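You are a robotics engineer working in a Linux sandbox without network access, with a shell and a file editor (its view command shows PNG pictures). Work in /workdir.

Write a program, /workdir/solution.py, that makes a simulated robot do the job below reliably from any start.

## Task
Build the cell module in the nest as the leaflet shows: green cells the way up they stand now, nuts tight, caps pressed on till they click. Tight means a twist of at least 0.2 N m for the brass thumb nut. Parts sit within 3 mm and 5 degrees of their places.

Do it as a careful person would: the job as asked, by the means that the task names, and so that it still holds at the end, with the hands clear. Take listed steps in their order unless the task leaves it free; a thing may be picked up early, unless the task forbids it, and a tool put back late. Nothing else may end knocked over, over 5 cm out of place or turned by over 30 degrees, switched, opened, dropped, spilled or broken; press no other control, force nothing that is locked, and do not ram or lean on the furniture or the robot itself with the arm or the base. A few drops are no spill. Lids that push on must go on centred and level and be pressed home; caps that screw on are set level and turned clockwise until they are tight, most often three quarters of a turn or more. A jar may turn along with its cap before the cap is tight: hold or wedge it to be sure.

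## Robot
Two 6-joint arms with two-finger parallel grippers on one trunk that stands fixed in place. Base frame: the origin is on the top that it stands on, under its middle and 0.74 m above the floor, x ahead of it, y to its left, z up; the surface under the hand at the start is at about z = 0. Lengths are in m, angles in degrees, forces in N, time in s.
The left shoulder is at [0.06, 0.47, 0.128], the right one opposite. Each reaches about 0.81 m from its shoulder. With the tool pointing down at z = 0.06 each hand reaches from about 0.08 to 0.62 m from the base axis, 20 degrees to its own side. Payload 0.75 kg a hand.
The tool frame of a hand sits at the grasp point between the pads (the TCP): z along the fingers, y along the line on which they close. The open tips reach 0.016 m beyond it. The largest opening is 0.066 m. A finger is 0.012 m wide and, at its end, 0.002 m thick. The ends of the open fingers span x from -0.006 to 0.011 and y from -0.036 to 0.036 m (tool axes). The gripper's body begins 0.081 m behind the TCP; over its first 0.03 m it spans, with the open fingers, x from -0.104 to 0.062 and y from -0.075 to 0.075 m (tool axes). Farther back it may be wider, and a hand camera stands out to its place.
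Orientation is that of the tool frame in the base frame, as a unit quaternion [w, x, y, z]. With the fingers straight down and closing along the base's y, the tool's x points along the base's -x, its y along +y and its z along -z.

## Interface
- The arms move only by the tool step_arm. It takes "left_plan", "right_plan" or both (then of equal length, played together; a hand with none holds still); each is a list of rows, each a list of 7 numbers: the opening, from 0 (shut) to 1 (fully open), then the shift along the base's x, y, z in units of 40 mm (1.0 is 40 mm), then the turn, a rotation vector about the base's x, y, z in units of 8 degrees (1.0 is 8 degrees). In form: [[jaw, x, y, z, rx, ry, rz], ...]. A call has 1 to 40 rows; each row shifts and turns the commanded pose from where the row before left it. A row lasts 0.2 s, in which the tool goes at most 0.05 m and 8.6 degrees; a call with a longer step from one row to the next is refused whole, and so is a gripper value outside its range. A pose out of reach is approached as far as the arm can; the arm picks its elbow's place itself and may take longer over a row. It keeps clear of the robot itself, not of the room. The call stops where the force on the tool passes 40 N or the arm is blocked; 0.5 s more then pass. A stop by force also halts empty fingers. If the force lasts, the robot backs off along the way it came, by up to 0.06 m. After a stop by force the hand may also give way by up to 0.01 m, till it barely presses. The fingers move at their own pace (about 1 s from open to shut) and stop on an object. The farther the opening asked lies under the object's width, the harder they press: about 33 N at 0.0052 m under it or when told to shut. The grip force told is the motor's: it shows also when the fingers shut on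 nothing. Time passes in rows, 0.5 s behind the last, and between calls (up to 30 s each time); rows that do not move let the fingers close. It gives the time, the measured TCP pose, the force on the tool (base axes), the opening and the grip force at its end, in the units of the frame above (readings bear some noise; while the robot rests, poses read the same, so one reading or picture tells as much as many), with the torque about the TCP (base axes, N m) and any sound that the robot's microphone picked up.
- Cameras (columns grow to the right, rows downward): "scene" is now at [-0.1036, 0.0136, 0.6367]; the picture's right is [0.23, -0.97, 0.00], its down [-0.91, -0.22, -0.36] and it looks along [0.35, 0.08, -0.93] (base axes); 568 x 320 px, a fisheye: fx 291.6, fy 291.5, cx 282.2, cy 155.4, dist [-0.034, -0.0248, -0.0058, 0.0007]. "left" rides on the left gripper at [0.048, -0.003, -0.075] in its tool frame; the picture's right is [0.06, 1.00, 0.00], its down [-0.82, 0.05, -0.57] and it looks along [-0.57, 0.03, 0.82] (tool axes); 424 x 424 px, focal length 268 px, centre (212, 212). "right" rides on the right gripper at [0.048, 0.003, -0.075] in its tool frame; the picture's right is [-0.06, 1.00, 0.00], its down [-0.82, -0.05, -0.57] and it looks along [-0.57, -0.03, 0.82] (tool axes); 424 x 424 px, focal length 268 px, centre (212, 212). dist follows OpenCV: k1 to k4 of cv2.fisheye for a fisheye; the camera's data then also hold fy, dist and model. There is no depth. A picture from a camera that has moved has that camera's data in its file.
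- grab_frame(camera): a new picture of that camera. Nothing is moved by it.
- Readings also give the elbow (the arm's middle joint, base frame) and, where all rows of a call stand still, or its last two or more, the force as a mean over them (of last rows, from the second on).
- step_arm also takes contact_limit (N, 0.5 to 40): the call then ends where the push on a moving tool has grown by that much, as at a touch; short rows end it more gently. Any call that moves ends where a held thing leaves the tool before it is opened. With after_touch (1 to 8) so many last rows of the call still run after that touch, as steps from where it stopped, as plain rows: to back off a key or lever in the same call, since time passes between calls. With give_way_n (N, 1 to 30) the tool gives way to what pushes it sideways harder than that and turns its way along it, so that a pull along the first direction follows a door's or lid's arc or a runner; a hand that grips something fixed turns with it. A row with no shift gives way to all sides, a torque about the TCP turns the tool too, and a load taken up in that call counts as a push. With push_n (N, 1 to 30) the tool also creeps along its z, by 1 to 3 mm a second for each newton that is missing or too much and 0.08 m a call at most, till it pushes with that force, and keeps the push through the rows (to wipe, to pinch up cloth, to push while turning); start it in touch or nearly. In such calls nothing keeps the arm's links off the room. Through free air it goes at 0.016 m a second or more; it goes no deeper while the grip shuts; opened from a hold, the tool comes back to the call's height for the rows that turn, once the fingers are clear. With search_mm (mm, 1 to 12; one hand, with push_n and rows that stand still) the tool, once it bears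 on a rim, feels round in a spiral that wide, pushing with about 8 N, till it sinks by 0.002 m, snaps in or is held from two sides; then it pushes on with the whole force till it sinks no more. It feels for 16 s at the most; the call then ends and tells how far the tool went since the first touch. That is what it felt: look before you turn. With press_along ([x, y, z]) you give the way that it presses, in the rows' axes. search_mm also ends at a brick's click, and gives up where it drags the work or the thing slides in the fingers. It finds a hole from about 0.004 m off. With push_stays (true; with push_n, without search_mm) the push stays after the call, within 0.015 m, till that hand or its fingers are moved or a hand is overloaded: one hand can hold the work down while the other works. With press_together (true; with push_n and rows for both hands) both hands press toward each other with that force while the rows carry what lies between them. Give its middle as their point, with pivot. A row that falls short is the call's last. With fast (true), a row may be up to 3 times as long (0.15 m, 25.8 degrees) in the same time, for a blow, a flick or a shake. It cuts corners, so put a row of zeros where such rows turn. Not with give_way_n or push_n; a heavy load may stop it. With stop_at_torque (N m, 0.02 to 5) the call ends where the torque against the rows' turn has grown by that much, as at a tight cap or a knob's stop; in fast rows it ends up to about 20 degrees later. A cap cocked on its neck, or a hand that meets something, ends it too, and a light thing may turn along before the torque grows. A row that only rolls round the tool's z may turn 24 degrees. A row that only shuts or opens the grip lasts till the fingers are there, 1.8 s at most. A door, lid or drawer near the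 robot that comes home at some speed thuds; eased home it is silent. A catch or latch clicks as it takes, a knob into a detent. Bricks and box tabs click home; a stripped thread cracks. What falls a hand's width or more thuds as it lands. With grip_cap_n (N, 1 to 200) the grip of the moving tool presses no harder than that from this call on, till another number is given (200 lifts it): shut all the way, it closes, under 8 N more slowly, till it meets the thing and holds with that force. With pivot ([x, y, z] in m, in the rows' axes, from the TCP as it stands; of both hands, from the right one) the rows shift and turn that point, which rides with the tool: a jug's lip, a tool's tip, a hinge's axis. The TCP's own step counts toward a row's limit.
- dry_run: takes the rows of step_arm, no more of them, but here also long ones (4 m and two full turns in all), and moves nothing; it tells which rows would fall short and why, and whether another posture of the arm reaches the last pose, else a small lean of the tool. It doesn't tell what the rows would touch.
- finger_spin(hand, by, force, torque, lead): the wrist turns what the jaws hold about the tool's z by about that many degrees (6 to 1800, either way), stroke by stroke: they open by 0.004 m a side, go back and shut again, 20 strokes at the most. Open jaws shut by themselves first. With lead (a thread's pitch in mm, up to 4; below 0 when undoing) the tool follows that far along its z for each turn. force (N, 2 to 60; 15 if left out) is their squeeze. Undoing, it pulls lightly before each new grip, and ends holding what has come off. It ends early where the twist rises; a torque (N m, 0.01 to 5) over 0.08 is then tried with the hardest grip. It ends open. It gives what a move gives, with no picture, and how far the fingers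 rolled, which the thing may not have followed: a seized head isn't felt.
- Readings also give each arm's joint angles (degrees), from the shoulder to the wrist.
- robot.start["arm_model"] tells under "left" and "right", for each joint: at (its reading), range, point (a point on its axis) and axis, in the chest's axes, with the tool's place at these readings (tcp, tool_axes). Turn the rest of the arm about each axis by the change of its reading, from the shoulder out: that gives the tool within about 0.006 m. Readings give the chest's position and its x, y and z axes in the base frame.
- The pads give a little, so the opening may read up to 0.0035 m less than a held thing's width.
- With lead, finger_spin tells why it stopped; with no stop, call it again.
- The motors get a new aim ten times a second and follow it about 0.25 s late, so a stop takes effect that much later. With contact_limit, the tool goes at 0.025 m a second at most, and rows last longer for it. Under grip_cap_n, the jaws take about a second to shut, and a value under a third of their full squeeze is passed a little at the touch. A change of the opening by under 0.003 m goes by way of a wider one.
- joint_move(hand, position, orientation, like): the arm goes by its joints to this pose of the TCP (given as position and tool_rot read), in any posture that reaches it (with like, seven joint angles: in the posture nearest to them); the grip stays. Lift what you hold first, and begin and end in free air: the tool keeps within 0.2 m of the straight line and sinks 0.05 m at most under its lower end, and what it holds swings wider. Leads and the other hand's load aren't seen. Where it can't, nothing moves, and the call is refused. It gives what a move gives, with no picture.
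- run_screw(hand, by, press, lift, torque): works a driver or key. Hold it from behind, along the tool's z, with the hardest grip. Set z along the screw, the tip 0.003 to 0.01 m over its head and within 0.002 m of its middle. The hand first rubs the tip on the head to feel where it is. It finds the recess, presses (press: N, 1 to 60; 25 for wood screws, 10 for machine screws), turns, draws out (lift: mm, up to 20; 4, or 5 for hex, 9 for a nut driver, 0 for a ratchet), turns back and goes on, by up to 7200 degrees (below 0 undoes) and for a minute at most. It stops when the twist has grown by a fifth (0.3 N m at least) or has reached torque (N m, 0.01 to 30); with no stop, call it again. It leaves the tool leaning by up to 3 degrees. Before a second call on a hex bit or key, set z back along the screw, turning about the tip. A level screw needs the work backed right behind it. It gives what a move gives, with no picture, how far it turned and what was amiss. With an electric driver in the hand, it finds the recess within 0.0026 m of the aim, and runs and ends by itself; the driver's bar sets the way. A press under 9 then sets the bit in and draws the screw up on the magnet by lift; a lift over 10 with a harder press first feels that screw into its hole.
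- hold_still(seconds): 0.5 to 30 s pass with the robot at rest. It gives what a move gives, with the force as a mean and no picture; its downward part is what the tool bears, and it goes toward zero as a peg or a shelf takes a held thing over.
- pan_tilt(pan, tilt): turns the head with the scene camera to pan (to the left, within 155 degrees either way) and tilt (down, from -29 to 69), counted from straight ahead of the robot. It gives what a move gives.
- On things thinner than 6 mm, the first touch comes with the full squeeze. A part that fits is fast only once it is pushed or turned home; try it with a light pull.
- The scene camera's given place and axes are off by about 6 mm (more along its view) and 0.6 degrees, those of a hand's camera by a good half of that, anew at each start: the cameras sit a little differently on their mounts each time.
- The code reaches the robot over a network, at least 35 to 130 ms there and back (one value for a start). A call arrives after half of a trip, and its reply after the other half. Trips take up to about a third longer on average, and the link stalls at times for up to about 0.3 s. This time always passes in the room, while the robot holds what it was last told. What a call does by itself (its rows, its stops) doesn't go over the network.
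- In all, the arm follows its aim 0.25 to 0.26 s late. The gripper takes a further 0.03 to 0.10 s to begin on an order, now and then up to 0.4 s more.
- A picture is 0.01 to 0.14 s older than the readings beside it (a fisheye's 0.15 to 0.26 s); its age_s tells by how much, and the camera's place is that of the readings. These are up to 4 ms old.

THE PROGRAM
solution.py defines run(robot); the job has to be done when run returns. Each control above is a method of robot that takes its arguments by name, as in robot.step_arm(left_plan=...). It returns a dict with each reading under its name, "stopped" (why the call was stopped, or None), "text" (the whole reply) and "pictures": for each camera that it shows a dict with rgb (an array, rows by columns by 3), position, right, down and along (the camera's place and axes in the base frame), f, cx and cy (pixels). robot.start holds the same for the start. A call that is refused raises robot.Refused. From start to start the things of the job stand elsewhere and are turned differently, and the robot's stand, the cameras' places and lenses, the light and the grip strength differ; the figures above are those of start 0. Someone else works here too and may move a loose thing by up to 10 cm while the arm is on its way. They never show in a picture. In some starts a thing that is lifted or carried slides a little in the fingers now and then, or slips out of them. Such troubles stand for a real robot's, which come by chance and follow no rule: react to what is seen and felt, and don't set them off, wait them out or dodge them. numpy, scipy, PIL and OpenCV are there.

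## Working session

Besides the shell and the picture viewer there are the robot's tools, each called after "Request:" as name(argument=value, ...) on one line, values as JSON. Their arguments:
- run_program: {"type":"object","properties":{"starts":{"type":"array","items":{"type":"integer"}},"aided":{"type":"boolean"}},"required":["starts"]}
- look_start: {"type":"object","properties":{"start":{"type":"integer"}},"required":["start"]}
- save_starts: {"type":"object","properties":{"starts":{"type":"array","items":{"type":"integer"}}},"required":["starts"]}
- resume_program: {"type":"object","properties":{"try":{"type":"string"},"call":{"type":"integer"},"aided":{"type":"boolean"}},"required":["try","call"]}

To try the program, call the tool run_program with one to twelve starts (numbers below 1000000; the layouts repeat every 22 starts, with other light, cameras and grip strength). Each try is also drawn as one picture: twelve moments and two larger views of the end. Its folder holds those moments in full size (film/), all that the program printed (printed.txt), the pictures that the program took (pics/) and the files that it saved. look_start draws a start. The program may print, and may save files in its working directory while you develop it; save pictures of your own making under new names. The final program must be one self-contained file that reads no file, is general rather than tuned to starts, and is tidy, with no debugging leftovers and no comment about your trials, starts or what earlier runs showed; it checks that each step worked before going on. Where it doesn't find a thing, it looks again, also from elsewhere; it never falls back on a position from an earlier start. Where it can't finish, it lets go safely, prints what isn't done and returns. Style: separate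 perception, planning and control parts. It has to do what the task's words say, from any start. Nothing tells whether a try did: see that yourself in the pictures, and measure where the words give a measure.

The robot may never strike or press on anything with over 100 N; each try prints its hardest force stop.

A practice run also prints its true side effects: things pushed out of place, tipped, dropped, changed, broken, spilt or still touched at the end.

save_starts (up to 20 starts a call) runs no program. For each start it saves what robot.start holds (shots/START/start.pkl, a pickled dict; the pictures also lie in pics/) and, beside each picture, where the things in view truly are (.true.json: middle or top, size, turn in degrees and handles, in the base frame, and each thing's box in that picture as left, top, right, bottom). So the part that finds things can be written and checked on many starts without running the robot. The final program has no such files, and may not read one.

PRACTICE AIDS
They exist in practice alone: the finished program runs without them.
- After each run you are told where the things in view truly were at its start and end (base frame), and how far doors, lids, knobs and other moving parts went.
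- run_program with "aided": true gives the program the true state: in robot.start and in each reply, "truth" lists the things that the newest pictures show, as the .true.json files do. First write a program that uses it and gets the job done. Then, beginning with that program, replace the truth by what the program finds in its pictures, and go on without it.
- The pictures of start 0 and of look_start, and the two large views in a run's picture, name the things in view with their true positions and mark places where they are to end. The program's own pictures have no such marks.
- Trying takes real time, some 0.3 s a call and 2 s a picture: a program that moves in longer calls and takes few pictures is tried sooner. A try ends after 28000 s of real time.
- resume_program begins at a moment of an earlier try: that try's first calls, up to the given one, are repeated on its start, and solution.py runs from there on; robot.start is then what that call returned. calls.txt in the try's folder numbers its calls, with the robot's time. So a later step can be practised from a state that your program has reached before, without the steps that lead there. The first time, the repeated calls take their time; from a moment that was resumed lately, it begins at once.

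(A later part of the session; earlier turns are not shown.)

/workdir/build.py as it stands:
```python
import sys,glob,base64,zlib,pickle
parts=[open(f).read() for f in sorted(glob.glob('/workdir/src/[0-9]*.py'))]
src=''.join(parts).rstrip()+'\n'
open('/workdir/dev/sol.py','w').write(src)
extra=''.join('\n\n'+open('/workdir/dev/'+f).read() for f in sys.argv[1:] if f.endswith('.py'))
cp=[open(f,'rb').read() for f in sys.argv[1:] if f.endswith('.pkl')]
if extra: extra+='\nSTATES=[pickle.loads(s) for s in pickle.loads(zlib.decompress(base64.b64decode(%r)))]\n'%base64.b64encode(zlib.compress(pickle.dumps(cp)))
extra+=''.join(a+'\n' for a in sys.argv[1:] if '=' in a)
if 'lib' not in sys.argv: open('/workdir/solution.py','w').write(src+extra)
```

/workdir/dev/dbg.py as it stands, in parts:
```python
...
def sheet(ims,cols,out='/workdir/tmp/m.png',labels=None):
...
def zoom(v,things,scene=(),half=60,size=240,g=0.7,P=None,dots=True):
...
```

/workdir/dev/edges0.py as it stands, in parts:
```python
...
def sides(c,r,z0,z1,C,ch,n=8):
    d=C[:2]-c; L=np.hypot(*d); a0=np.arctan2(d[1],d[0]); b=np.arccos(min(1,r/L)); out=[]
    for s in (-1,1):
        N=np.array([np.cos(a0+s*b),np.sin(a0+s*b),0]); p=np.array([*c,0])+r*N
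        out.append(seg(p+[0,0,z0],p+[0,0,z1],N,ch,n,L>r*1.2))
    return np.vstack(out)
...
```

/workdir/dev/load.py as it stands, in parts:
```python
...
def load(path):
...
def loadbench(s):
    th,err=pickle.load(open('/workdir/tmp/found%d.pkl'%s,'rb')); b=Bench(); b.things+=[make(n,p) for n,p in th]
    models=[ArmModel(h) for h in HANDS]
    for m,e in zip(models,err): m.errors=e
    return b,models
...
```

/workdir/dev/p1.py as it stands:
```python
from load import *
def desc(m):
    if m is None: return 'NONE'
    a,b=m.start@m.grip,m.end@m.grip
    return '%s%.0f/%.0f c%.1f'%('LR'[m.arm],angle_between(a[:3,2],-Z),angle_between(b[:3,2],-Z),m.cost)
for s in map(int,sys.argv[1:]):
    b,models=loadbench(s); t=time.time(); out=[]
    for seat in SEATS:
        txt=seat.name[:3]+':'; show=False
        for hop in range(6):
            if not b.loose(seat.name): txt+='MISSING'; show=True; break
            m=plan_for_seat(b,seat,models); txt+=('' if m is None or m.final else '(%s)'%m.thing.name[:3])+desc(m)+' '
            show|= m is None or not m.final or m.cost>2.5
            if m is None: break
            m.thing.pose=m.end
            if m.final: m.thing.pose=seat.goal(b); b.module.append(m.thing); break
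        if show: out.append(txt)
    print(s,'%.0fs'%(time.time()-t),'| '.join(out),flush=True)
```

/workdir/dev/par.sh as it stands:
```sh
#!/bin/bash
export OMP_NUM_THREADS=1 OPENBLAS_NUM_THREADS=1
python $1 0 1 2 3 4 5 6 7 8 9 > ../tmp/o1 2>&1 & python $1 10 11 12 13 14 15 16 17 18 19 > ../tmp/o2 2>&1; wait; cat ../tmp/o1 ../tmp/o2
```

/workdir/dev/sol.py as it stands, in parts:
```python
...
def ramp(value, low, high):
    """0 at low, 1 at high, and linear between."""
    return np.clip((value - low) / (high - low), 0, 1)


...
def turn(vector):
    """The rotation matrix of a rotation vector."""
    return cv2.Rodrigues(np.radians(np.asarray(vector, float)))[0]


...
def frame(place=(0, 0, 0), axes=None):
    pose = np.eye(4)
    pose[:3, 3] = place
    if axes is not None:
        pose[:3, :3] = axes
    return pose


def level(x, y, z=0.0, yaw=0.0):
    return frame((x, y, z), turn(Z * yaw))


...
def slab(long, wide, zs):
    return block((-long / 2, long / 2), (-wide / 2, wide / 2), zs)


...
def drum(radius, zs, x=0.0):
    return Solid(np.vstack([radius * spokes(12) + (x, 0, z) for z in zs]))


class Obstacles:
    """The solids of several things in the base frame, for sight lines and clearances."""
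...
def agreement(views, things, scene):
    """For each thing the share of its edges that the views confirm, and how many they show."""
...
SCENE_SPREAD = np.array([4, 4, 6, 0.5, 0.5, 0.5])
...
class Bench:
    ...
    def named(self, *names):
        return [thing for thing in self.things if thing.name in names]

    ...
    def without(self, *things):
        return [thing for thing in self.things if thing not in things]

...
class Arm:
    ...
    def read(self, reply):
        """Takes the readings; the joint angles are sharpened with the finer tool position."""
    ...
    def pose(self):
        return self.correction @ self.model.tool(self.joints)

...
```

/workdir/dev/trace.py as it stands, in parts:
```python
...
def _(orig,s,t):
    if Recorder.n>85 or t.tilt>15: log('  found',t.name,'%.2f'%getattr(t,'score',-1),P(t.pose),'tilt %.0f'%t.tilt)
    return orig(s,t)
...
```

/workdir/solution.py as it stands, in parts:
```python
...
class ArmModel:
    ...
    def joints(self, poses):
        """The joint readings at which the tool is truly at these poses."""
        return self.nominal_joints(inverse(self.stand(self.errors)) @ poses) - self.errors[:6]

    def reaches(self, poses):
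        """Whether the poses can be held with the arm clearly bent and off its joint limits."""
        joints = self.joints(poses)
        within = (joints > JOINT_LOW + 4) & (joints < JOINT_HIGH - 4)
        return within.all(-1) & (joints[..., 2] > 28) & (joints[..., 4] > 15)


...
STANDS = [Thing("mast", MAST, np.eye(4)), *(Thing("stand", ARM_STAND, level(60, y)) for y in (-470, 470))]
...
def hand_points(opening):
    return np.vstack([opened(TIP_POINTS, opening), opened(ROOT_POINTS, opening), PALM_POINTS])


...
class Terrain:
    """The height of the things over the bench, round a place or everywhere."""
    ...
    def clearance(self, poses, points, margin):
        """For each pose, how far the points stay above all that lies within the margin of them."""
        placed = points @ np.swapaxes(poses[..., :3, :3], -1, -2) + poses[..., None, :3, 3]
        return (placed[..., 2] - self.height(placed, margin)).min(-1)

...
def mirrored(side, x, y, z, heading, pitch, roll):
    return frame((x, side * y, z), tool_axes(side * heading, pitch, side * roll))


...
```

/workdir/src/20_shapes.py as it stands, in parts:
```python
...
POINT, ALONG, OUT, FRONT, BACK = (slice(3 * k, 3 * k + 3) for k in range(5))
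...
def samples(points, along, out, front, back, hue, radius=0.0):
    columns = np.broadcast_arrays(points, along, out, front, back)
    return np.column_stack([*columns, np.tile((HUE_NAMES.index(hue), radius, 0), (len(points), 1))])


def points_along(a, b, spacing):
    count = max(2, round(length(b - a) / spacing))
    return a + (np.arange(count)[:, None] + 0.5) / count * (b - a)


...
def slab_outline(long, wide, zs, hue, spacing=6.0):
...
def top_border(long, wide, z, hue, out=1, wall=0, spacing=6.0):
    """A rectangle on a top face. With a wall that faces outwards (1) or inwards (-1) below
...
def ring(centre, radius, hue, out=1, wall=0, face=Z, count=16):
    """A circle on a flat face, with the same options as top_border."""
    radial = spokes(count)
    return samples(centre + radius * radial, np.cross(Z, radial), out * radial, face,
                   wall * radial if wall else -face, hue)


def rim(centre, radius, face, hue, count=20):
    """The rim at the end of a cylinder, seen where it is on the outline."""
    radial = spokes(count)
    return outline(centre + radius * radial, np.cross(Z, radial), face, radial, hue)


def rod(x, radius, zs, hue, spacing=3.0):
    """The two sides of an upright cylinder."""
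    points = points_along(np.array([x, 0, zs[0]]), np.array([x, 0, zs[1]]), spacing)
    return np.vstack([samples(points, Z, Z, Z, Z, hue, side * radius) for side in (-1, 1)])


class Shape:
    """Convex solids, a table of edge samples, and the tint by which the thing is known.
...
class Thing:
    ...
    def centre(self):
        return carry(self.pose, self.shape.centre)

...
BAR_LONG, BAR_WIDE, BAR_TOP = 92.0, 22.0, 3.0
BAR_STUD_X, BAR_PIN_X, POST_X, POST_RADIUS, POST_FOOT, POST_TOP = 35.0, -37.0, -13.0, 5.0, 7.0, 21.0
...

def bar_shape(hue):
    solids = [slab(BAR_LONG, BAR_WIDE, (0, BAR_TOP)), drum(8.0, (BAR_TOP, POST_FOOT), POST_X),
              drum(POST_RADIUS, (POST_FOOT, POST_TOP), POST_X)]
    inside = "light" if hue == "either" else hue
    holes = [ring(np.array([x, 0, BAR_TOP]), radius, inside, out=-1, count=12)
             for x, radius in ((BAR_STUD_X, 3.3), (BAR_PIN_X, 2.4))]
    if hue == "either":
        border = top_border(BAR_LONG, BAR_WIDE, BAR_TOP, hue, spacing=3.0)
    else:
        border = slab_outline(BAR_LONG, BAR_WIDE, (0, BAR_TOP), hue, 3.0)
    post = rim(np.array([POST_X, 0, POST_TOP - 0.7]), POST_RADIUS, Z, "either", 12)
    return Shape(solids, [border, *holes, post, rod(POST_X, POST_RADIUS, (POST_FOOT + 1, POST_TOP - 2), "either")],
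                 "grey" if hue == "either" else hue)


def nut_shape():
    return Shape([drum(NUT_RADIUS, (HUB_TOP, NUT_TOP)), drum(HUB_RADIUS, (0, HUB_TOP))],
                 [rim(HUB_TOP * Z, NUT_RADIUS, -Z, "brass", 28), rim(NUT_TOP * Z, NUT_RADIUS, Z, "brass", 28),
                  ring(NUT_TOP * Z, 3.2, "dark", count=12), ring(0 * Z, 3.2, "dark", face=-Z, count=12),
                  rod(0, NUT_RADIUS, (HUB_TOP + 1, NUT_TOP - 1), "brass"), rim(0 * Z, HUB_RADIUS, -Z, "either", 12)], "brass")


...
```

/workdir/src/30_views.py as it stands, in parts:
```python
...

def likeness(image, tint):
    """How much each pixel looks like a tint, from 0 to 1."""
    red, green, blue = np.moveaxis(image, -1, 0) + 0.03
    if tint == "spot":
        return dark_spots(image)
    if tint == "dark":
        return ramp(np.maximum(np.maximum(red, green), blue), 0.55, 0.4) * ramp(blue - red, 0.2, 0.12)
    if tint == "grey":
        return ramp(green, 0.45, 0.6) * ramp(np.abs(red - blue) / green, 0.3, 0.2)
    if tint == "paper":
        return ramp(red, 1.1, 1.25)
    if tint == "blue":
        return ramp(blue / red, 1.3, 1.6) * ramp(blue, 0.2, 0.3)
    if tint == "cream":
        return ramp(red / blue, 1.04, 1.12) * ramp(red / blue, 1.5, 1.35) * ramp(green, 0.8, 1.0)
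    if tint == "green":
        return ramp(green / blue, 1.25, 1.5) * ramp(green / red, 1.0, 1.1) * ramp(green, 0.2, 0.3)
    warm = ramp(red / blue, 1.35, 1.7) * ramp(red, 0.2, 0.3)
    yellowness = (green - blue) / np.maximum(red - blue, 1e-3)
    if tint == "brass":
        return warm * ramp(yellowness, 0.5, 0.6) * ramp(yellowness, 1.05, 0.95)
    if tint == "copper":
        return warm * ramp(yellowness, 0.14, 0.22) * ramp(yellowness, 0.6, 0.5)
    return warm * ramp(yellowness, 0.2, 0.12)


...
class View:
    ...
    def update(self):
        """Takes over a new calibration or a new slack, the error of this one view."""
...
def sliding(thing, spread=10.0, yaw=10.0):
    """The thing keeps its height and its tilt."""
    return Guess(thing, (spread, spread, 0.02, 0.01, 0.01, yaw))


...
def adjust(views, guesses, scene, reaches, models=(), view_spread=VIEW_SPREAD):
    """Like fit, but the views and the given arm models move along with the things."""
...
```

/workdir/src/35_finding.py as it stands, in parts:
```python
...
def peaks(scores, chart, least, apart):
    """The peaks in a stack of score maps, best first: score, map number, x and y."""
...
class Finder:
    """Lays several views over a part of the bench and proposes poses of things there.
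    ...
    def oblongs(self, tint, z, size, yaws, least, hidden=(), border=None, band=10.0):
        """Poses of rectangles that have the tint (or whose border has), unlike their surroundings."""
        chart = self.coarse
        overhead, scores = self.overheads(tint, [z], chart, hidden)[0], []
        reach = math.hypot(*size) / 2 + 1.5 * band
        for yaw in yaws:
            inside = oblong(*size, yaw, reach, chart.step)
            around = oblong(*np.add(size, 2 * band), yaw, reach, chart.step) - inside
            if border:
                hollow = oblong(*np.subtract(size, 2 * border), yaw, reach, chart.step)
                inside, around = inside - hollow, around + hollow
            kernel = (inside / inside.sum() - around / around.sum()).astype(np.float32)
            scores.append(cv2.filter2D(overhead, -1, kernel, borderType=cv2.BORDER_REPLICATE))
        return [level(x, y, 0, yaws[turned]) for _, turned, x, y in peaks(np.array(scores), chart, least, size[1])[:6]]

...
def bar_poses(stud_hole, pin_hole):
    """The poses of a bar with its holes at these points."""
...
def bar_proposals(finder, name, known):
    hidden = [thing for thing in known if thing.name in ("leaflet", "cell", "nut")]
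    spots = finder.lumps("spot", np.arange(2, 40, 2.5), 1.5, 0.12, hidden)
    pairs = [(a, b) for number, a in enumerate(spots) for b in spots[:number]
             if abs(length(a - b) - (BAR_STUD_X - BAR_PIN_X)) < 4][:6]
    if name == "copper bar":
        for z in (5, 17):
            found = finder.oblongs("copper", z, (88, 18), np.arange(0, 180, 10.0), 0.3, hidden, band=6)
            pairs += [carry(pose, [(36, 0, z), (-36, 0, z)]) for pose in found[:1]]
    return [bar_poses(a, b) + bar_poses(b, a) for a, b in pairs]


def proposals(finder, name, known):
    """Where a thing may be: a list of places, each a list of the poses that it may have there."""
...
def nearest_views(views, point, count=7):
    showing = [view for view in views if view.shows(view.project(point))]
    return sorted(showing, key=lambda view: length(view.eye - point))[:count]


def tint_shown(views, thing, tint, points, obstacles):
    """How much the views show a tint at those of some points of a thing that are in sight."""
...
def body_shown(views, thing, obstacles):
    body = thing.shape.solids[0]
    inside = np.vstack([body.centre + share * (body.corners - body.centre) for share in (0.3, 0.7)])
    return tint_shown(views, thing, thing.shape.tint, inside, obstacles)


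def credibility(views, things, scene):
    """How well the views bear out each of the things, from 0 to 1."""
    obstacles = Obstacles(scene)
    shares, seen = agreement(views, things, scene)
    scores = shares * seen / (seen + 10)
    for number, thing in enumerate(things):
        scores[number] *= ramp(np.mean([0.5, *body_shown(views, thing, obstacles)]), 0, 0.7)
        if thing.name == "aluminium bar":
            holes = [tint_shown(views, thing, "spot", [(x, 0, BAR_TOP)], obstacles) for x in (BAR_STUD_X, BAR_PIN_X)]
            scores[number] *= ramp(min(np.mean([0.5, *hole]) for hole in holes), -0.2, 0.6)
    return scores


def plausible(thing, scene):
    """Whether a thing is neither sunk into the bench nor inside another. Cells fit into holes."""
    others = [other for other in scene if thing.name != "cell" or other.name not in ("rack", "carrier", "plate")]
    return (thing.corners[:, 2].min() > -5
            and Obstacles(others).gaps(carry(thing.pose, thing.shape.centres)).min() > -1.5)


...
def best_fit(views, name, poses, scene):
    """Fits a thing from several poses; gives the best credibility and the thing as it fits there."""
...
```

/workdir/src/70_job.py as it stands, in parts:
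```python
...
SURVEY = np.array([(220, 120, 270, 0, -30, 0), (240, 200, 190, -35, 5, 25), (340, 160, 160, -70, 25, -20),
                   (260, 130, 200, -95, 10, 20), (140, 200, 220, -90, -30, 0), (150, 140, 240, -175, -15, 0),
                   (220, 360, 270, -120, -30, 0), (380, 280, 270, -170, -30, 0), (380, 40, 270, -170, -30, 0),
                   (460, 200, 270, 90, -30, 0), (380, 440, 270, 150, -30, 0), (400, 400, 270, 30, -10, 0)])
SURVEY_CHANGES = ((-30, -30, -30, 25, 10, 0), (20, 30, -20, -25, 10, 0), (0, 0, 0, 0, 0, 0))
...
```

View /workdir/tmp/m.png

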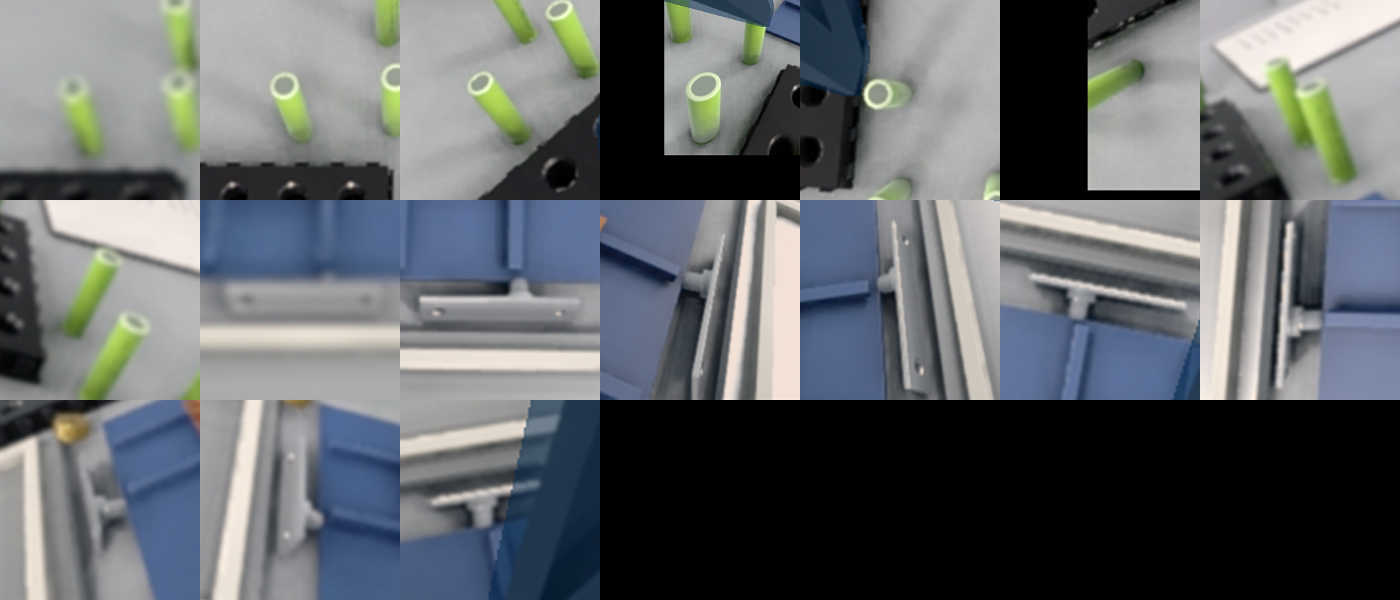

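```bash
cd /workdir && python - <<'EOF'
p='src/30_views.py'; s=open(p).read()
s=s.replace('''def likeness(image, tint):''','''def bright_lines(image):
    """How much each pixel lies on a thin line that is brighter than both its sides."""
    above = cv2.morphologyEx(image.min(2), cv2.MORPH_TOPHAT, np.ones((6, 6), np.uint8))
    return cv2.GaussianBlur(cv2.dilate(ramp(above, 0.06, 0.22), np.ones((3, 3))), (0, 0), 0.8)


def likeness(image, tint):''')
s=s.replace('''    if tint == "dark":
        return ramp(np.max''','''    if tint == "line":
        return bright_lines(image)
    if tint == "dark":
        return ramp(np.max''')
open(p,'w').write(s)
p='src/20_shapes.py'; s=open(p).read()
s=s.replace('''        border = top_border(BAR_LONG, BAR_WIDE, BAR_TOP, hue, spacing=3.0)
''','''        underside = top_border(BAR_LONG, BAR_WIDE, 0, hue, spacing=3.0)
        underside[:, FRONT.start:BACK.stop] *= -1
        border = np.vstack([top_border(BAR_LONG, BAR_WIDE, BAR_TOP, hue, spacing=3.0), underside])
''')
open(p,'w').write(s)
p='src/35_finding.py'; s=open(p).read()
s=s.replace('''    return [bar_poses(a, b) + bar_poses(b, a) for a, b in pairs]
''','''    places = [bar_poses(a, b) + bar_poses(b, a) for a, b in pairs]
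    for edge in finder.oblongs("line", BAR_WIDE - 1, (88, 5), np.arange(0, 180, 4.0), 0.3, known, band=8)[:3]:
        places.append([edge @ level(0, 0, BAR_WIDE - 1, yaw) @ frame(axes=turn(X * side * 108)) @ frame((0, -side * BAR_WIDE / 2, -1.5))
                       for yaw in (0, 180) for side in (-1, 1)])
    return places
''')
s=s.replace('''        if thing.name == "aluminium bar":
            holes''','''        if thing.name == "aluminium bar" and thing.tilt > 75:
            edge = [(x, math.copysign(BAR_WIDE / 2, thing.pose[2, 1]), 1.5) for x in range(-40, 41, 10)]
            scores[number] *= ramp(np.mean([0, *tint_shown(views, thing, "line", edge, obstacles)]), 0, 0.5)
        elif thing.name == "aluminium bar":
            holes''')
s=s.replace("peaks(np.array(scores), chart, least, size[1])[:6]]","peaks(np.array(scores), chart, least, max(size[1], 16))[:6]]")
open(p,'w').write(s)
EOF
python build.py lib; cd dev
cat > q3.py <<'EOF'
from load import *
for s in map(int,sys.argv[1:]):
    rig,views,truth=load(s); b,models=loadbench(s)
    for a,m in zip(rig.arms,models): a.model.errors=m.errors
    for v in views: v.update()
    adjust([views[0]],[sliding(m,.01,.01) for m in b.named('nest','rest')],[],(8,6,4,3,2,2),view_spread=SCENE_SPREAD)
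    name='aluminium bar'; known=b.without(*b.named(name,'black cap')); f=Finder(views)
    fits=[best_fit(views,name,p,known) for p in proposals(f,name,known)]
    print(s,' | '.join('%.2f %s t%.0f'%(sc,t.centre.round(),t.tilt) for sc,t in sorted(fits,key=lambda e:-e[0])[:4]))
    if s==17:
        t=max(fits,key=lambda e:e[0])[1]; sheet([zoom(v,[t],known,size=260) for v in nearest_views(views,t.centre)],4)
EOF
bash par.sh q3.py
```

```text
0 0.83 [ 344. -333.    7.] t8 | 0.82 [ 344. -333.    7.] t8 | 0.40 [ 521. -238.   13.] t113 | 0.38 [ 530. -104.   12.] t116
1 0.89 [ 339. -158.    8.] t9 | 0.43 [ 525. -191.    8.] t100 | 0.42 [ 525. -212.    8.] t96 | 0.40 [ 518. -251.   10.] t103
2 0.83 [ 388. -254.   11.] t2 | 0.46 [ 536. -235.   13.] t112 | 0.35 [ 532. -255.    9.] t103 | 0.31 [ 544. -100.   11.] t113
3 0.87 [342.  93.  13.] t11 | 0.48 [ 513. -185.    9.] t100 | 0.45 [ 517. -166.   12.] t112 | 0.43 [ 520. -117.   13.] t113
4 0.91 [372. -65.   7.] t2 | 0.46 [ 553. -241.   13.] t115 | 0.45 [ 552. -220.   14.] t114 | 0.38 [ 553. -259.   13.] t114
5 0.63 [ 308. -311.   10.] t11 | 0.31 [ 301. -306.   22.] t11 | 0.29 [ 297. -305.   27.] t110 | 0.16 [588. 498.  16.] t22
6 0.89 [ 385. -200.    6.] t7 | 0.36 [266. 266.   8.] t108 | 0.31 [266. 250.   8.] t111 | 0.26 [567. 516.  13.] t106
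7 0.88 [ 327. -220.   10.] t11 | 0.31 [264. 270.   8.] t107 | 0.31 [265. 249.   8.] t109 | 0.21 [478. 527.  16.] t168
8 0.70 [ 282. -181.    2.] t0 | 0.45 [504. -78.  13.] t112 | 0.45 [504. -58.  13.] t112 | 0.38 [506. -96.  12.] t112
9 0.89 [ 431. -180.    1.] t0 | 0.23 [548. 528.   5.] t37 | 0.22 [477. 540.  14.] t101 | 0.21 [473. 535.  17.] t166
10 0.75 [ 291. -294.   11.] t2 | 0.43 [ 540. -192.   14.] t112 | 0.41 [265. 164.   8.] t104 | 0.37 [ 285. -289.   24.] t174
11 0.88 [286.  16.   1.] t0 | 0.30 [426. 483.   5.] t39 | 0.28 [487. 486.   4.] t4 | 0.26 [535. 485.   5.] t33
12 0.84 [427.  53.  14.] t4 | 0.38 [264. 255.   9.] t103 | 0.36 [265. 233.  10.] t106 | 0.27 [478. 531.   4.] t2
13 0.83 [267.  66.  14.] t1 | 0.51 [540. -20.  13.] t118 | 0.48 [268.  65.  12.] t1 | 0.42 [538. -59.  12.] t118
14 0.87 [ 442. -205.    1.] t0 | 0.49 [ 521. -140.   10.] t104 | 0.40 [ 526. -180.    8.] t95 | 0.36 [ 528. -161.   11.] t114
15 0.87 [332. -74.  14.] t2 | 0.34 [486. 424.   5.] t1 | 0.33 [565. 411.  18.] t103 | 0.31 [548. 425.   9.] t103
16 0.88 [287.  62.  14.] t0 | 0.28 [269. 394.   7.] t104 | 0.22 [473.   3.   4.] t27 | 0.18 [471.   1.   6.] t34
17 0.58 [294. 105.  11.] t117 | 0.16 [374. 549.  13.] t116 | 0.06 [384. 133.  14.] t2 | 0.04 [379. 132.  23.] t164
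18 0.89 [448. 322.   1.] t1 | 0.31 [262. 344.   9.] t112 | 0.17 [ 506. -532.   17.] t101 | 0.17 [ 502. -527.   26.] t174
19 0.66 [ 332. -385.   11.] t3 | 0.48 [567. 420.  14.] t118 | 0.30 [585. 363.  24.] t91 | 0.29 [588. 360.  23.] t90
```

View /workdir/tmp/m.png

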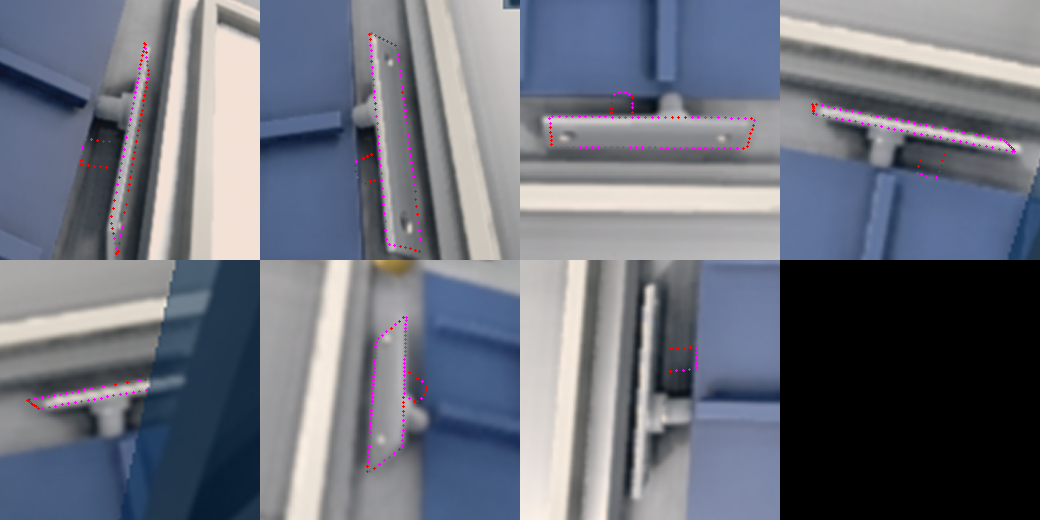

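```bash
cd /workdir && python - <<'EOF'
p='src/20_shapes.py'; s=open(p).read()
old=s[s.index('def bar_shape('):s.index('def nut_shape(')]
new='''def bar_flanks():
    """The long borders of a bar's two narrow sides, seen from nearly straight before them."""
    tables = []
    for side, (z, out) in itertools.product((-Y, Y), ((0, -Z), (BAR_TOP, Z))):
        points = points_along(-BAR_LONG / 2 * X, BAR_LONG / 2 * X, 3.0) + side * BAR_WIDE / 2 + Z * z
        tables.append(samples(points, X, out, 0.2 * side - out, -0.8 * side - out, "light"))
    return np.vstack(tables)


def bar_shape(hue):
    solids = [slab(BAR_LONG, BAR_WIDE, (0, BAR_TOP)), drum(8.0, (BAR_TOP, POST_FOOT), POST_X),
              drum(POST_RADIUS, (POST_FOOT, POST_TOP), POST_X)]
    edges = [ring(np.array([x, 0, BAR_TOP]), radius, "light" if hue == "either" else hue, out=-1, count=12)
             for x, radius in ((BAR_STUD_X, 3.3), (BAR_PIN_X, 2.4))]
    edges += [rim(np.array([POST_X, 0, POST_TOP - 0.7]), POST_RADIUS, Z, "either", 12),
              rod(POST_X, POST_RADIUS, (POST_FOOT + 1, POST_TOP - 2), "either", 1.5)]
    if hue == "copper":
        return Shape(solids, [slab_outline(BAR_LONG, BAR_WIDE, (0, BAR_TOP), hue, 3.0), *edges], hue)
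    top, underside = (top_border(BAR_LONG, BAR_WIDE, z, hue, spacing=3.0) for z in (BAR_TOP, 0))
    underside[:, FRONT.start:BACK.stop] *= -1
    return Shape(solids, [top, underside, bar_flanks(), *edges], "grey")


'''
s=s.replace(old,new); open(p,'w').write(s)
p='src/35_finding.py'; s=open(p).read()
old=s[s.index('def credibility('):s.index('def plausible(')]
new='''def aluminium_marks(views, bar, obstacles):
    """A grey bar is told from the grey bench by its dark holes or, if it lies on its side, by the
    bright line of its upper edge, which must stop at its ends."""
    def shown(tint, xs, y, z):
        return np.mean([0.4, *tint_shown(views, bar, tint, [(x, y, z) for x in xs], obstacles)])

    if bar.tilt < 75:
        return ramp(min(shown("spot", [x], 0, BAR_TOP) for x in (BAR_STUD_X, BAR_PIN_X)), -0.2, 0.6)
    upper = math.copysign(BAR_WIDE / 2, bar.pose[2, 1])
    on, *beyond = (shown("line", xs, upper, BAR_TOP / 2) for xs in (range(-40, 41, 10), (-60, -54), (54, 60)))
    return ramp(on - max(beyond), 0, 0.4)


def credibility(views, things, scene):
    """How well the views bear out each of the things, from 0 to 1."""
    obstacles = Obstacles(scene)
    shares, seen = agreement(views, things, scene)
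    scores = shares * seen / (seen + 10)
    for number, thing in enumerate(things):
        scores[number] *= ramp(np.mean([0.5, *body_shown(views, thing, obstacles)]), 0, 0.7)
        if thing.name == "aluminium bar":
            scores[number] *= aluminium_marks(views, thing, obstacles)
    return scores


'''
s=s.replace(old,new)
s=s.replace('''        places.append([edge @ level(0, 0, BAR_WIDE - 1, yaw) @ frame(axes=turn(X * side * 108)) @ frame((0, -side * BAR_WIDE / 2, -1.5))
                       for yaw in (0, 180) for side in (-1, 1)])
''','''        places.append([edge @ level(along, 0, BAR_WIDE - 1, yaw) @ frame(axes=turn(X * side * 108))
                       @ frame((0, -side * BAR_WIDE / 2, -BAR_TOP / 2))
                       for along in (-4, 4) for yaw in (0, 180) for side in (-1, 1)])
''')
open(p,'w').write(s)
EOF
python build.py lib; cd dev; bash par.sh q3.py
```

```text
0 0.78 [ 343. -333.    7.] t8 | 0.78 [ 344. -333.    7.] t7 | 0.24 [ 335. -327.   19.] t68 | 0.19 [518. 467.   6.] t6
1 0.87 [ 339. -158.    8.] t9 | 0.24 [486. 523.   8.] t9 | 0.23 [487. 526.   3.] t3 | 0.23 [488. 520.  11.] t15
2 0.81 [ 388. -254.   12.] t2 | 0.24 [544. 482.   5.] t4 | 0.23 [481. 480.   5.] t5 | 0.22 [558. 484.   3.] t2
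3 0.87 [342.  93.  13.] t11 | 0.18 [541. 531.   5.] t37 | 0.17 [587. 528.  21.] t38 | 0.17 [528. 530.  17.] t35
4 0.89 [372. -65.   7.] t2 | 0.16 [484. 538.  22.] t25 | 0.15 [485. 541.  19.] t26 | 0.15 [483. 536.  24.] t27
5 0.62 [ 308. -311.    9.] t11 | 0.29 [ 301. -306.   22.] t11 | 0.26 [ 299. -304.   26.] t13 | 0.15 [588. 498.  16.] t22
6 0.86 [ 385. -200.    6.] t7 | 0.30 [266. 265.   7.] t112 | 0.21 [485. 529.   3.] t2 | 0.20 [568. 516.  13.] t16
7 0.82 [ 327. -220.   10.] t10 | 0.17 [264. 266.   8.] t108 | 0.16 [538. 537.   8.] t35 | 0.16 [476. 527.  17.] t72
8 0.68 [ 282. -181.    2.] t1 | 0.19 [ 501. -100.    9.] t97 | 0.19 [585. 533.   7.] t2 | 0.16 [578. 513.   6.] t7
9 0.81 [ 431. -180.    2.] t1 | 0.23 [548. 529.   5.] t36 | 0.16 [511. 546.   8.] t10 | 0.14 [477. 540.  13.] t38
10 0.70 [ 291. -294.   12.] t2 | 0.25 [ 285. -289.   24.] t5 | 0.25 [483. 431.   4.] t3 | 0.15 [545. 412.  21.] t24
11 0.88 [286.  16.   1.] t0 | 0.29 [426. 483.   5.] t38 | 0.26 [487. 486.   4.] t4 | 0.23 [533. 487.   6.] t36
12 0.83 [427.  53.  14.] t4 | 0.31 [265. 248.   9.] t108 | 0.29 [265. 239.   9.] t109 | 0.25 [479. 532.   4.] t38
13 0.82 [267.  66.  14.] t1 | 0.46 [268.  65.  12.] t2 | 0.23 [268.  70.  18.] t2 | 0.17 [264. 365.   8.] t111
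14 0.86 [ 442. -205.    1.] t0 | 0.17 [496. 539.  11.] t10 | 0.17 [493. 535.  15.] t8 | 0.15 [492. 536.  20.] t23
15 0.85 [332. -74.  14.] t1 | 0.31 [485. 424.   5.] t3 | 0.27 [567. 412.  17.] t22 | 0.26 [549. 427.   6.] t2
16 0.87 [287.  62.  14.] t0 | 0.18 [473.   3.   3.] t30 | 0.17 [471.   1.   6.] t35 | 0.13 [269. 365.   8.] t103
17 0.67 [293. 108.  11.] t110 | 0.05 [384. 133.  14.] t2 | 0.03 [379. 132.  23.] t16 | 0.03 [377. 140.  32.] t110
18 0.88 [448. 322.   1.] t1 | 0.20 [260. 361.   8.] t102 | 0.14 [260. 348.   7.] t104 | 0.09 [ 495. -525.   30.] t49
19 0.63 [ 332. -385.   11.] t2 | 0.38 [561. 425.  10.] t111 | 0.17 [587. 363.  22.] t32 | 0.16 [595. 361.  13.] t37
```

View /workdir/tmp/m.png

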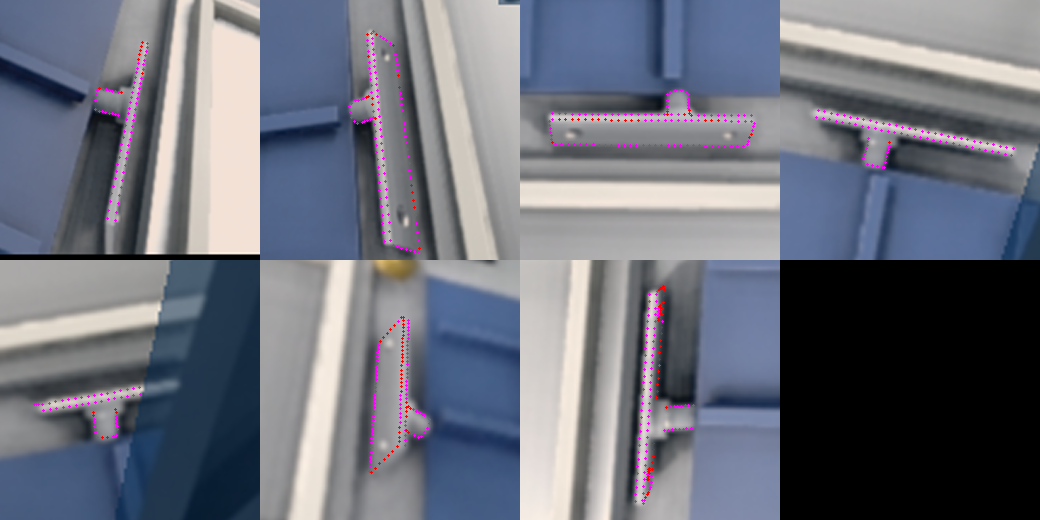

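```bash
cd /workdir && python - <<'EOF'
p='src/70_job.py'; s=open(p).read()
s=s.replace('''(140, 200, 220, -90, -30, 0), (150, 140, 240, -175, -15, 0),
                   (220, 360, 270, -120, -30, 0), (380, 280, 270, -170, -30, 0), (380, 40, 270, -170, -30, 0),
                   (460, 200, 270, 90, -30, 0), (380, 440, 270, 150, -30, 0), (400, 400, 270, 30, -10, 0)])''','''(140, 200, 220, -90, -30, 0), (70, 190, 220, -100, -5, 0),
                   (130, 130, 230, -175, 0, 0), (220, 360, 270, -120, -30, 0), (380, 280, 270, -170, -30, 0),
                   (380, 40, 270, -170, -30, 0), (460, 200, 270, 90, -30, 0), (380, 440, 270, 150, -30, 0),
                   (400, 400, 270, 30, -10, 0)])''')
open(p,'w').write(s)
EOF
sed -i 's/Recorder.n>85/Recorder.n>90/' dev/trace.py; python build.py trace.py; cd dev; python - <<'EOF'
from load import *
rig,views,truth=load(11); b,models=loadbench(11)
T=Terrain(STANDS)
for ch in SURVEY_CHANGES:
    out=[]
    for st in SURVEY+ch:
        p=mirrored(1,*st); out.append('%d/%.0f'%(models[0].reaches(p),T.clearance(p,hand_points(66),10.5)))
    print(out)
for st in SURVEY: print(st,models[0].joints(mirrored(1,*st)).round())
EOF
cd ..; python build.py lib; cd dev; python f2.py 17; python p1.py 17; python -m pyflakes ../solution.py 2>&1 | head
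```

```text
['1/224', '1/130', '1/104', '1/142', '1/174', '1/173', '1/183', '1/224', '1/224', '0/224', '1/224', '0/224', '1/224']
['1/234', '1/140', '1/114', '1/152', '1/184', '1/183', '1/193', '1/234', '1/234', '1/234', '1/234', '1/234', '1/234']
['1/255', '1/160', '1/133', '1/172', '1/205', '1/204', '1/214', '1/255', '1/255', '1/255', '1/255', '1/255', '1/254']
[220 120 270   0 -30   0] [ 52.  17.  64.  30. 115.  61.]
[240 200 190 -35   5  25] [ 68.  -0. 101. -19.  90.  38.]
[340 160 160 -70  25 -20] [ 32.   8.  99.  37.  69. -52.]
[260 130 200 -95  10  20] [ 64.  -4. 103. -10.  63. -24.]
[140 200 220 -90 -30   0] [ 76.   4.  91.  -3. 113. -14.]
[  70  190  220 -100   -5    0] [ 87. -11. 104.   3.  92. -13.]
[ 130  130  230 -175    0    0] [ 76.  -2.  92.   4.  90. -98.]
[ 220  360  270 -120  -30    0] [ 59. -25. 111. -23. 107. -65.]
[ 380  280  270 -170  -30    0] [  41.  -10.   98.  -20.   74. -125.]
[ 380   40  270 -170  -30    0] [  62.   35.   34.  -25.   99. -115.]
[460 200 270  90 -30   0] [ 22.  17.  64.  32.  86. 114.]
[380 440 270 150 -30   0] [ -6. -23. 109.  22.  68. 142.]
[400 400 270  30 -10   0] [  7.   4.  77.  11. 106.  39.]
17 37s cal 0.89; True; rack 0.59; carr 0.85; plat 0.89; cell 0.52; nut 0.67; red  0.67; copp 0.81; alum 0.71 t110; blac 0.86
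17 27s cel:(cel)L7/8 c9.9 R52/38 c4.1 | alu:NONE 
python3.13: No module named pyflakes
```

```bash
cd /workdir && python build.py trace.py
```

```text
(no output)
```

Request:
run_program(starts=[44,26,35,36])

```text
start 44: the program ran to its end; ended at 1083 s after 751 calls; force stops 0; side effects: none; picture: runs/022_start44/film.png
truly, at the start (base frame, m): black cell carrier middle [0.093, -0.21, 0.042], turned 77.0 degrees; green battery cell middle [0.562, 0.168, 0.033], turned 51.0 degrees; green battery cell middle [0.473, 0.251, 0.033], turned 120.0 degrees; green battery cell middle [0.124, 0.194, 0.033], turned 103.0 degrees; green battery cell middle [0.46, 0.194, 0.033], turned -31.0 degrees; green battery cell middle [0.254, 0.252, 0.033], turned 150.0 degrees; green battery cell middle [0.294, 0.361, 0.033], turned 69.0 degrees; green battery cell middle [0.506, 0.172, 0.033], turned 167.0 degrees; green battery cell middle [0.177, 0.201, 0.033], turned -159.0 degrees; green battery cell middle [0.112, 0.243, 0.033], turned -80.0 degrees; green battery cell middle [0.279, 0.412, 0.033], turned 82.0 degrees; green battery cell middle [0.212, -0.04, 0.033], turned 7.0 degrees; green battery cell middle [0.138, 0.095, 0.033], turned 58.0 degrees; black top plate middle [0.398, -0.355, 0.009], turned 76.0 degrees; aluminium busbar middle [0.341, -0.331, 0.016], turned 6.0 degrees; copper busbar middle [0.387, 0.039, 0.022], turned 94.0 degrees
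truly, at the end (base frame, m): black cell carrier middle [0.275, -0.05, 0.054], turned -90.0 degrees; green battery cell middle [0.287, -0.001, 0.049], turned 102.0 degrees; green battery cell middle [0.263, -0.033, 0.049], turned 24.0 degrees; green battery cell middle [0.262, -0.056, 0.049], turned 120.0 degrees; green battery cell middle [0.263, -0.011, 0.049], turned 159.0 degrees; green battery cell middle [0.263, 0.011, 0.049], turned -173.0 degrees; green battery cell middle [0.288, -0.022, 0.049], turned -5.0 degrees; green battery cell middle [0.288, -0.045, 0.049], turned 71.0 degrees; black top plate middle [0.275, -0.05, 0.08], turned 90.0 degrees; aluminium busbar middle [0.274, -0.099, 0.092], turned -90.0 degrees; copper busbar middle [0.276, -0.002, 0.092], turned 90.0 degrees; brass thumb nut middle [0.275, -0.134, 0.092], turned -88.0 degrees; red terminal cap middle [0.274, -0.086, 0.099], turned 124.0 degrees; brass thumb nut middle [0.276, 0.034, 0.092], turned 166.0 degrees; black terminal cap middle [0.276, -0.015, 0.099], turned -163.0 degrees; supply tray middle [0.335, 0.205, 0.011], turned -90.0 degrees
The module is built.

start 26: the program ran to its end; ended at 889 s after 400 calls; force stops 0; side effects: none; picture: runs/022_start26/film.png
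truly, at the start (base frame, m): black cell carrier middle [0.206, -0.23, 0.042], turned 1.0 degrees; green battery cell middle [0.34, 0.413, 0.033], turned 32.0 degrees; green battery cell middle [0.453, 0.209, 0.033], turned 100.0 degrees; green battery cell middle [0.448, 0.289, 0.009], turned -91.0 degrees; green battery cell middle [0.389, 0.405, 0.033], turned 24.0 degrees; green battery cell middle [0.12, 0.196, 0.033], turned -83.0 degrees; green battery cell middle [0.483, 0.132, 0.033], turned 11.0 degrees; green battery cell middle [0.194, 0.258, 0.033], turned 134.0 degrees; green battery cell middle [0.381, 0.111, 0.015], turned 1.0 degrees; green battery cell middle [0.514, 0.307, 0.033], turned -51.0 degrees; green battery cell middle [0.22, 0.436, 0.033], turned 116.0 degrees; green battery cell middle [0.156, -0.049, 0.033], turned -162.0 degrees; green battery cell middle [0.499, 0.222, 0.033], turned -75.0 degrees; black top plate middle [0.439, -0.289, 0.009], turned -77.0 degrees; aluminium busbar middle [0.373, -0.063, 0.017], turned -88.0 degrees; copper busbar middle [0.227, 0.139, 0.02], turned 78.0 degrees
truly, at the end (base frame, m): black cell carrier middle [0.275, 0.0, 0.054], turned 90.0 degrees; green battery cell middle [0.287, 0.027, 0.049], turned -15.0 degrees; green battery cell middle [0.453, 0.209, 0.033], turned 100.0 degrees; green battery cell middle [0.448, 0.289, 0.009], turned -91.0 degrees; green battery cell middle [0.287, 0.049, 0.049], turned -16.0 degrees; green battery cell middle [0.12, 0.196, 0.033], turned -83.0 degrees; green battery cell middle [0.483, 0.132, 0.033], turned 11.0 degrees; green battery cell middle [0.194, 0.258, 0.033], turned 134.0 degrees; green battery cell middle [0.381, 0.111, 0.015],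 turned 1.0 degrees; green battery cell middle [0.514, 0.307, 0.033], turned -51.0 degrees; green battery cell middle [0.287, 0.005, 0.049], turned 75.0 degrees; green battery cell middle [0.156, -0.049, 0.033], turned -162.0 degrees; green battery cell middle [0.499, 0.222, 0.033], turned -75.0 degrees; black top plate middle [0.439, -0.289, 0.009], turned -77.0 degrees; aluminium busbar middle [0.373, -0.063, 0.017], turned -88.0 degrees; copper busbar middle [0.227, 0.139, 0.02], turned 78.0 degrees
Not fitted: cell, cell, cell, cell, cell, cell, cell, cell, cell, cell, plate, copper bar, aluminium bar, nut, nut, black cap, red cap. Last trouble: the cell is not where it was.

start 35: the program ran to its end; ended at 550 s after 418 calls; force stops 0; side effects: none; picture: runs/022_start35/film.png
truly, at the start (base frame, m): black cell carrier middle [0.172, -0.195, 0.042], turned -89.0 degrees; green battery cell middle [0.459, 0.411, 0.033], turned 164.0 degrees; green battery cell middle [0.488, 0.259, 0.033], turned 57.0 degrees; green battery cell middle [0.283, 0.488, 0.033], turned -171.0 degrees; green battery cell middle [0.099, 0.26, 0.033], turned -138.0 degrees; green battery cell middle [0.214, 0.261, 0.033], turned -20.0 degrees; green battery cell middle [0.137, 0.335, 0.033], turned -7.0 degrees; green battery cell middle [0.205, 0.038, 0.033], turned -51.0 degrees; green battery cell middle [0.207, 0.18, 0.033], turned 46.0 degrees; green battery cell middle [0.328, 0.519, 0.033], turned 15.0 degrees; green battery cell middle [0.423, 0.426, 0.033], turned -91.0 degrees; green battery cell middle [0.419, 0.279, 0.033], turned 80.0 degrees; green battery cell middle [0.225, 0.444, 0.033], turned -177.0 degrees; black top plate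 middle [0.454, -0.264, 0.009], turned 60.0 degrees; aluminium busbar middle [0.271, 0.068, 0.023], turned -80.0 degrees; copper busbar middle [0.465, 0.167, 0.014], turned -108.0 degrees
truly, at the end (base frame, m): black cell carrier middle [0.275, 0.099, 0.054], turned 90.0 degrees; green battery cell middle [0.287, 0.039, 0.049], turned 96.0 degrees; green battery cell middle [0.262, 0.116, 0.049], turned 23.0 degrees; green battery cell middle [0.287, 0.127, 0.049], turned 133.0 degrees; green battery cell middle [0.287, 0.105, 0.049], turned -123.0 degrees; green battery cell middle [0.262, 0.16, 0.049], turned 69.0 degrees; green battery cell middle [0.263, 0.094, 0.049], turned -16.0 degrees; green battery cell middle [0.287, 0.083, 0.049], turned -35.0 degrees; green battery cell middle [0.171, 0.166, 0.009], turned 112.0 degrees; green battery cell middle [0.287, 0.149, 0.049], turned -61.0 degrees; green battery cell middle [0.287, 0.061, 0.049], turned -153.0 degrees; green battery cell middle [0.262, 0.072, 0.049], turned 49.0 degrees; green battery cell middle [0.263, 0.138, 0.049], turned 136.0 degrees; black top plate middle [0.454, -0.264, 0.009], turned 60.0 degrees; copper busbar middle [0.465, 0.167, 0.014], turned -108.0 degrees; brass thumb nut middle [0.386, 0.005, 0.014], turned -15.0 degrees
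The hands could not be taken clear: the robot refused a move (row 1 steps farther than a row can; nothing moved).
Not fitted: cell, plate, copper bar, aluminium bar, nut, nut, black cap, red cap. Last trouble: the robot refused a move (row 1 steps farther than a row can; nothing moved).

start 36: the program ran to its end; ended at 1485 s after 952 calls; force stops 0; side effects: none; picture: runs/022_start36/film.png
truly, at the start (base frame, m): black cell carrier middle [0.218, -0.272, 0.042], turned 0.0 degrees; green battery cell middle [0.528, 0.127, 0.033], turned -135.0 degrees; green battery cell middle [0.498, 0.21, 0.033], turned 102.0 degrees; green battery cell middle [0.106, 0.248, 0.033], turned -152.0 degrees; green battery cell middle [0.198, 0.24, 0.033], turned -129.0 degrees; green battery cell middle [0.092, 0.293, 0.033], turned -140.0 degrees; green battery cell middle [0.454, 0.216, 0.033], turned 18.0 degrees; green battery cell middle [0.166, 0.047, 0.033], turned 101.0 degrees; green battery cell middle [0.45, 0.284, 0.033], turned -80.0 degrees; green battery cell middle [0.214, 0.299, 0.033], turned -108.0 degrees; green battery cell middle [0.2, 0.128, 0.033], turned 45.0 degrees; green battery cell middle [0.389, 0.357, 0.033], turned 21.0 degrees; green battery cell middle [0.484, -0.015, 0.033], turned 7.0 degrees; black top plate middle [0.367, -0.263, 0.009], turned -86.0 degrees; aluminium busbar middle [0.441, -0.204, 0.011], turned 93.0 degrees; copper busbar middle [0.425, 0.074, 0.02], turned -17.0 degrees
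truly, at the end (base frame, m): black cell carrier middle [0.275, 0.0, 0.054], turned 90.0 degrees; green battery cell middle [0.263, 0.061, 0.049], turned -64.0 degrees; green battery cell middle [0.263, -0.027, 0.049], turned -30.0 degrees; green battery cell middle [0.262, -0.049, 0.049], turned 32.0 degrees; black top plate middle [0.275, 0.0, 0.08], turned -90.0 degrees; aluminium busbar middle [0.274, -0.049, 0.092], turned -91.0 degrees; copper busbar middle [0.276, 0.049, 0.092], turned 90.0 degrees; brass thumb nut middle [0.276, 0.084, 0.092], turned 29.0 degrees; red terminal cap middle [0.275, -0.036, 0.099], turned -121.0 degrees; brass thumb nut middle [0.275, -0.084, 0.092], turned 149.0 degrees; black terminal cap middle [0.276, 0.036, 0.099], turned -64.0 degrees; supply tray middle [0.335, 0.255, 0.011], turned -90.0 degrees; clipboard middle [0.585, 0.49, 0.009], turned -87.0 degrees
The module is built.
```

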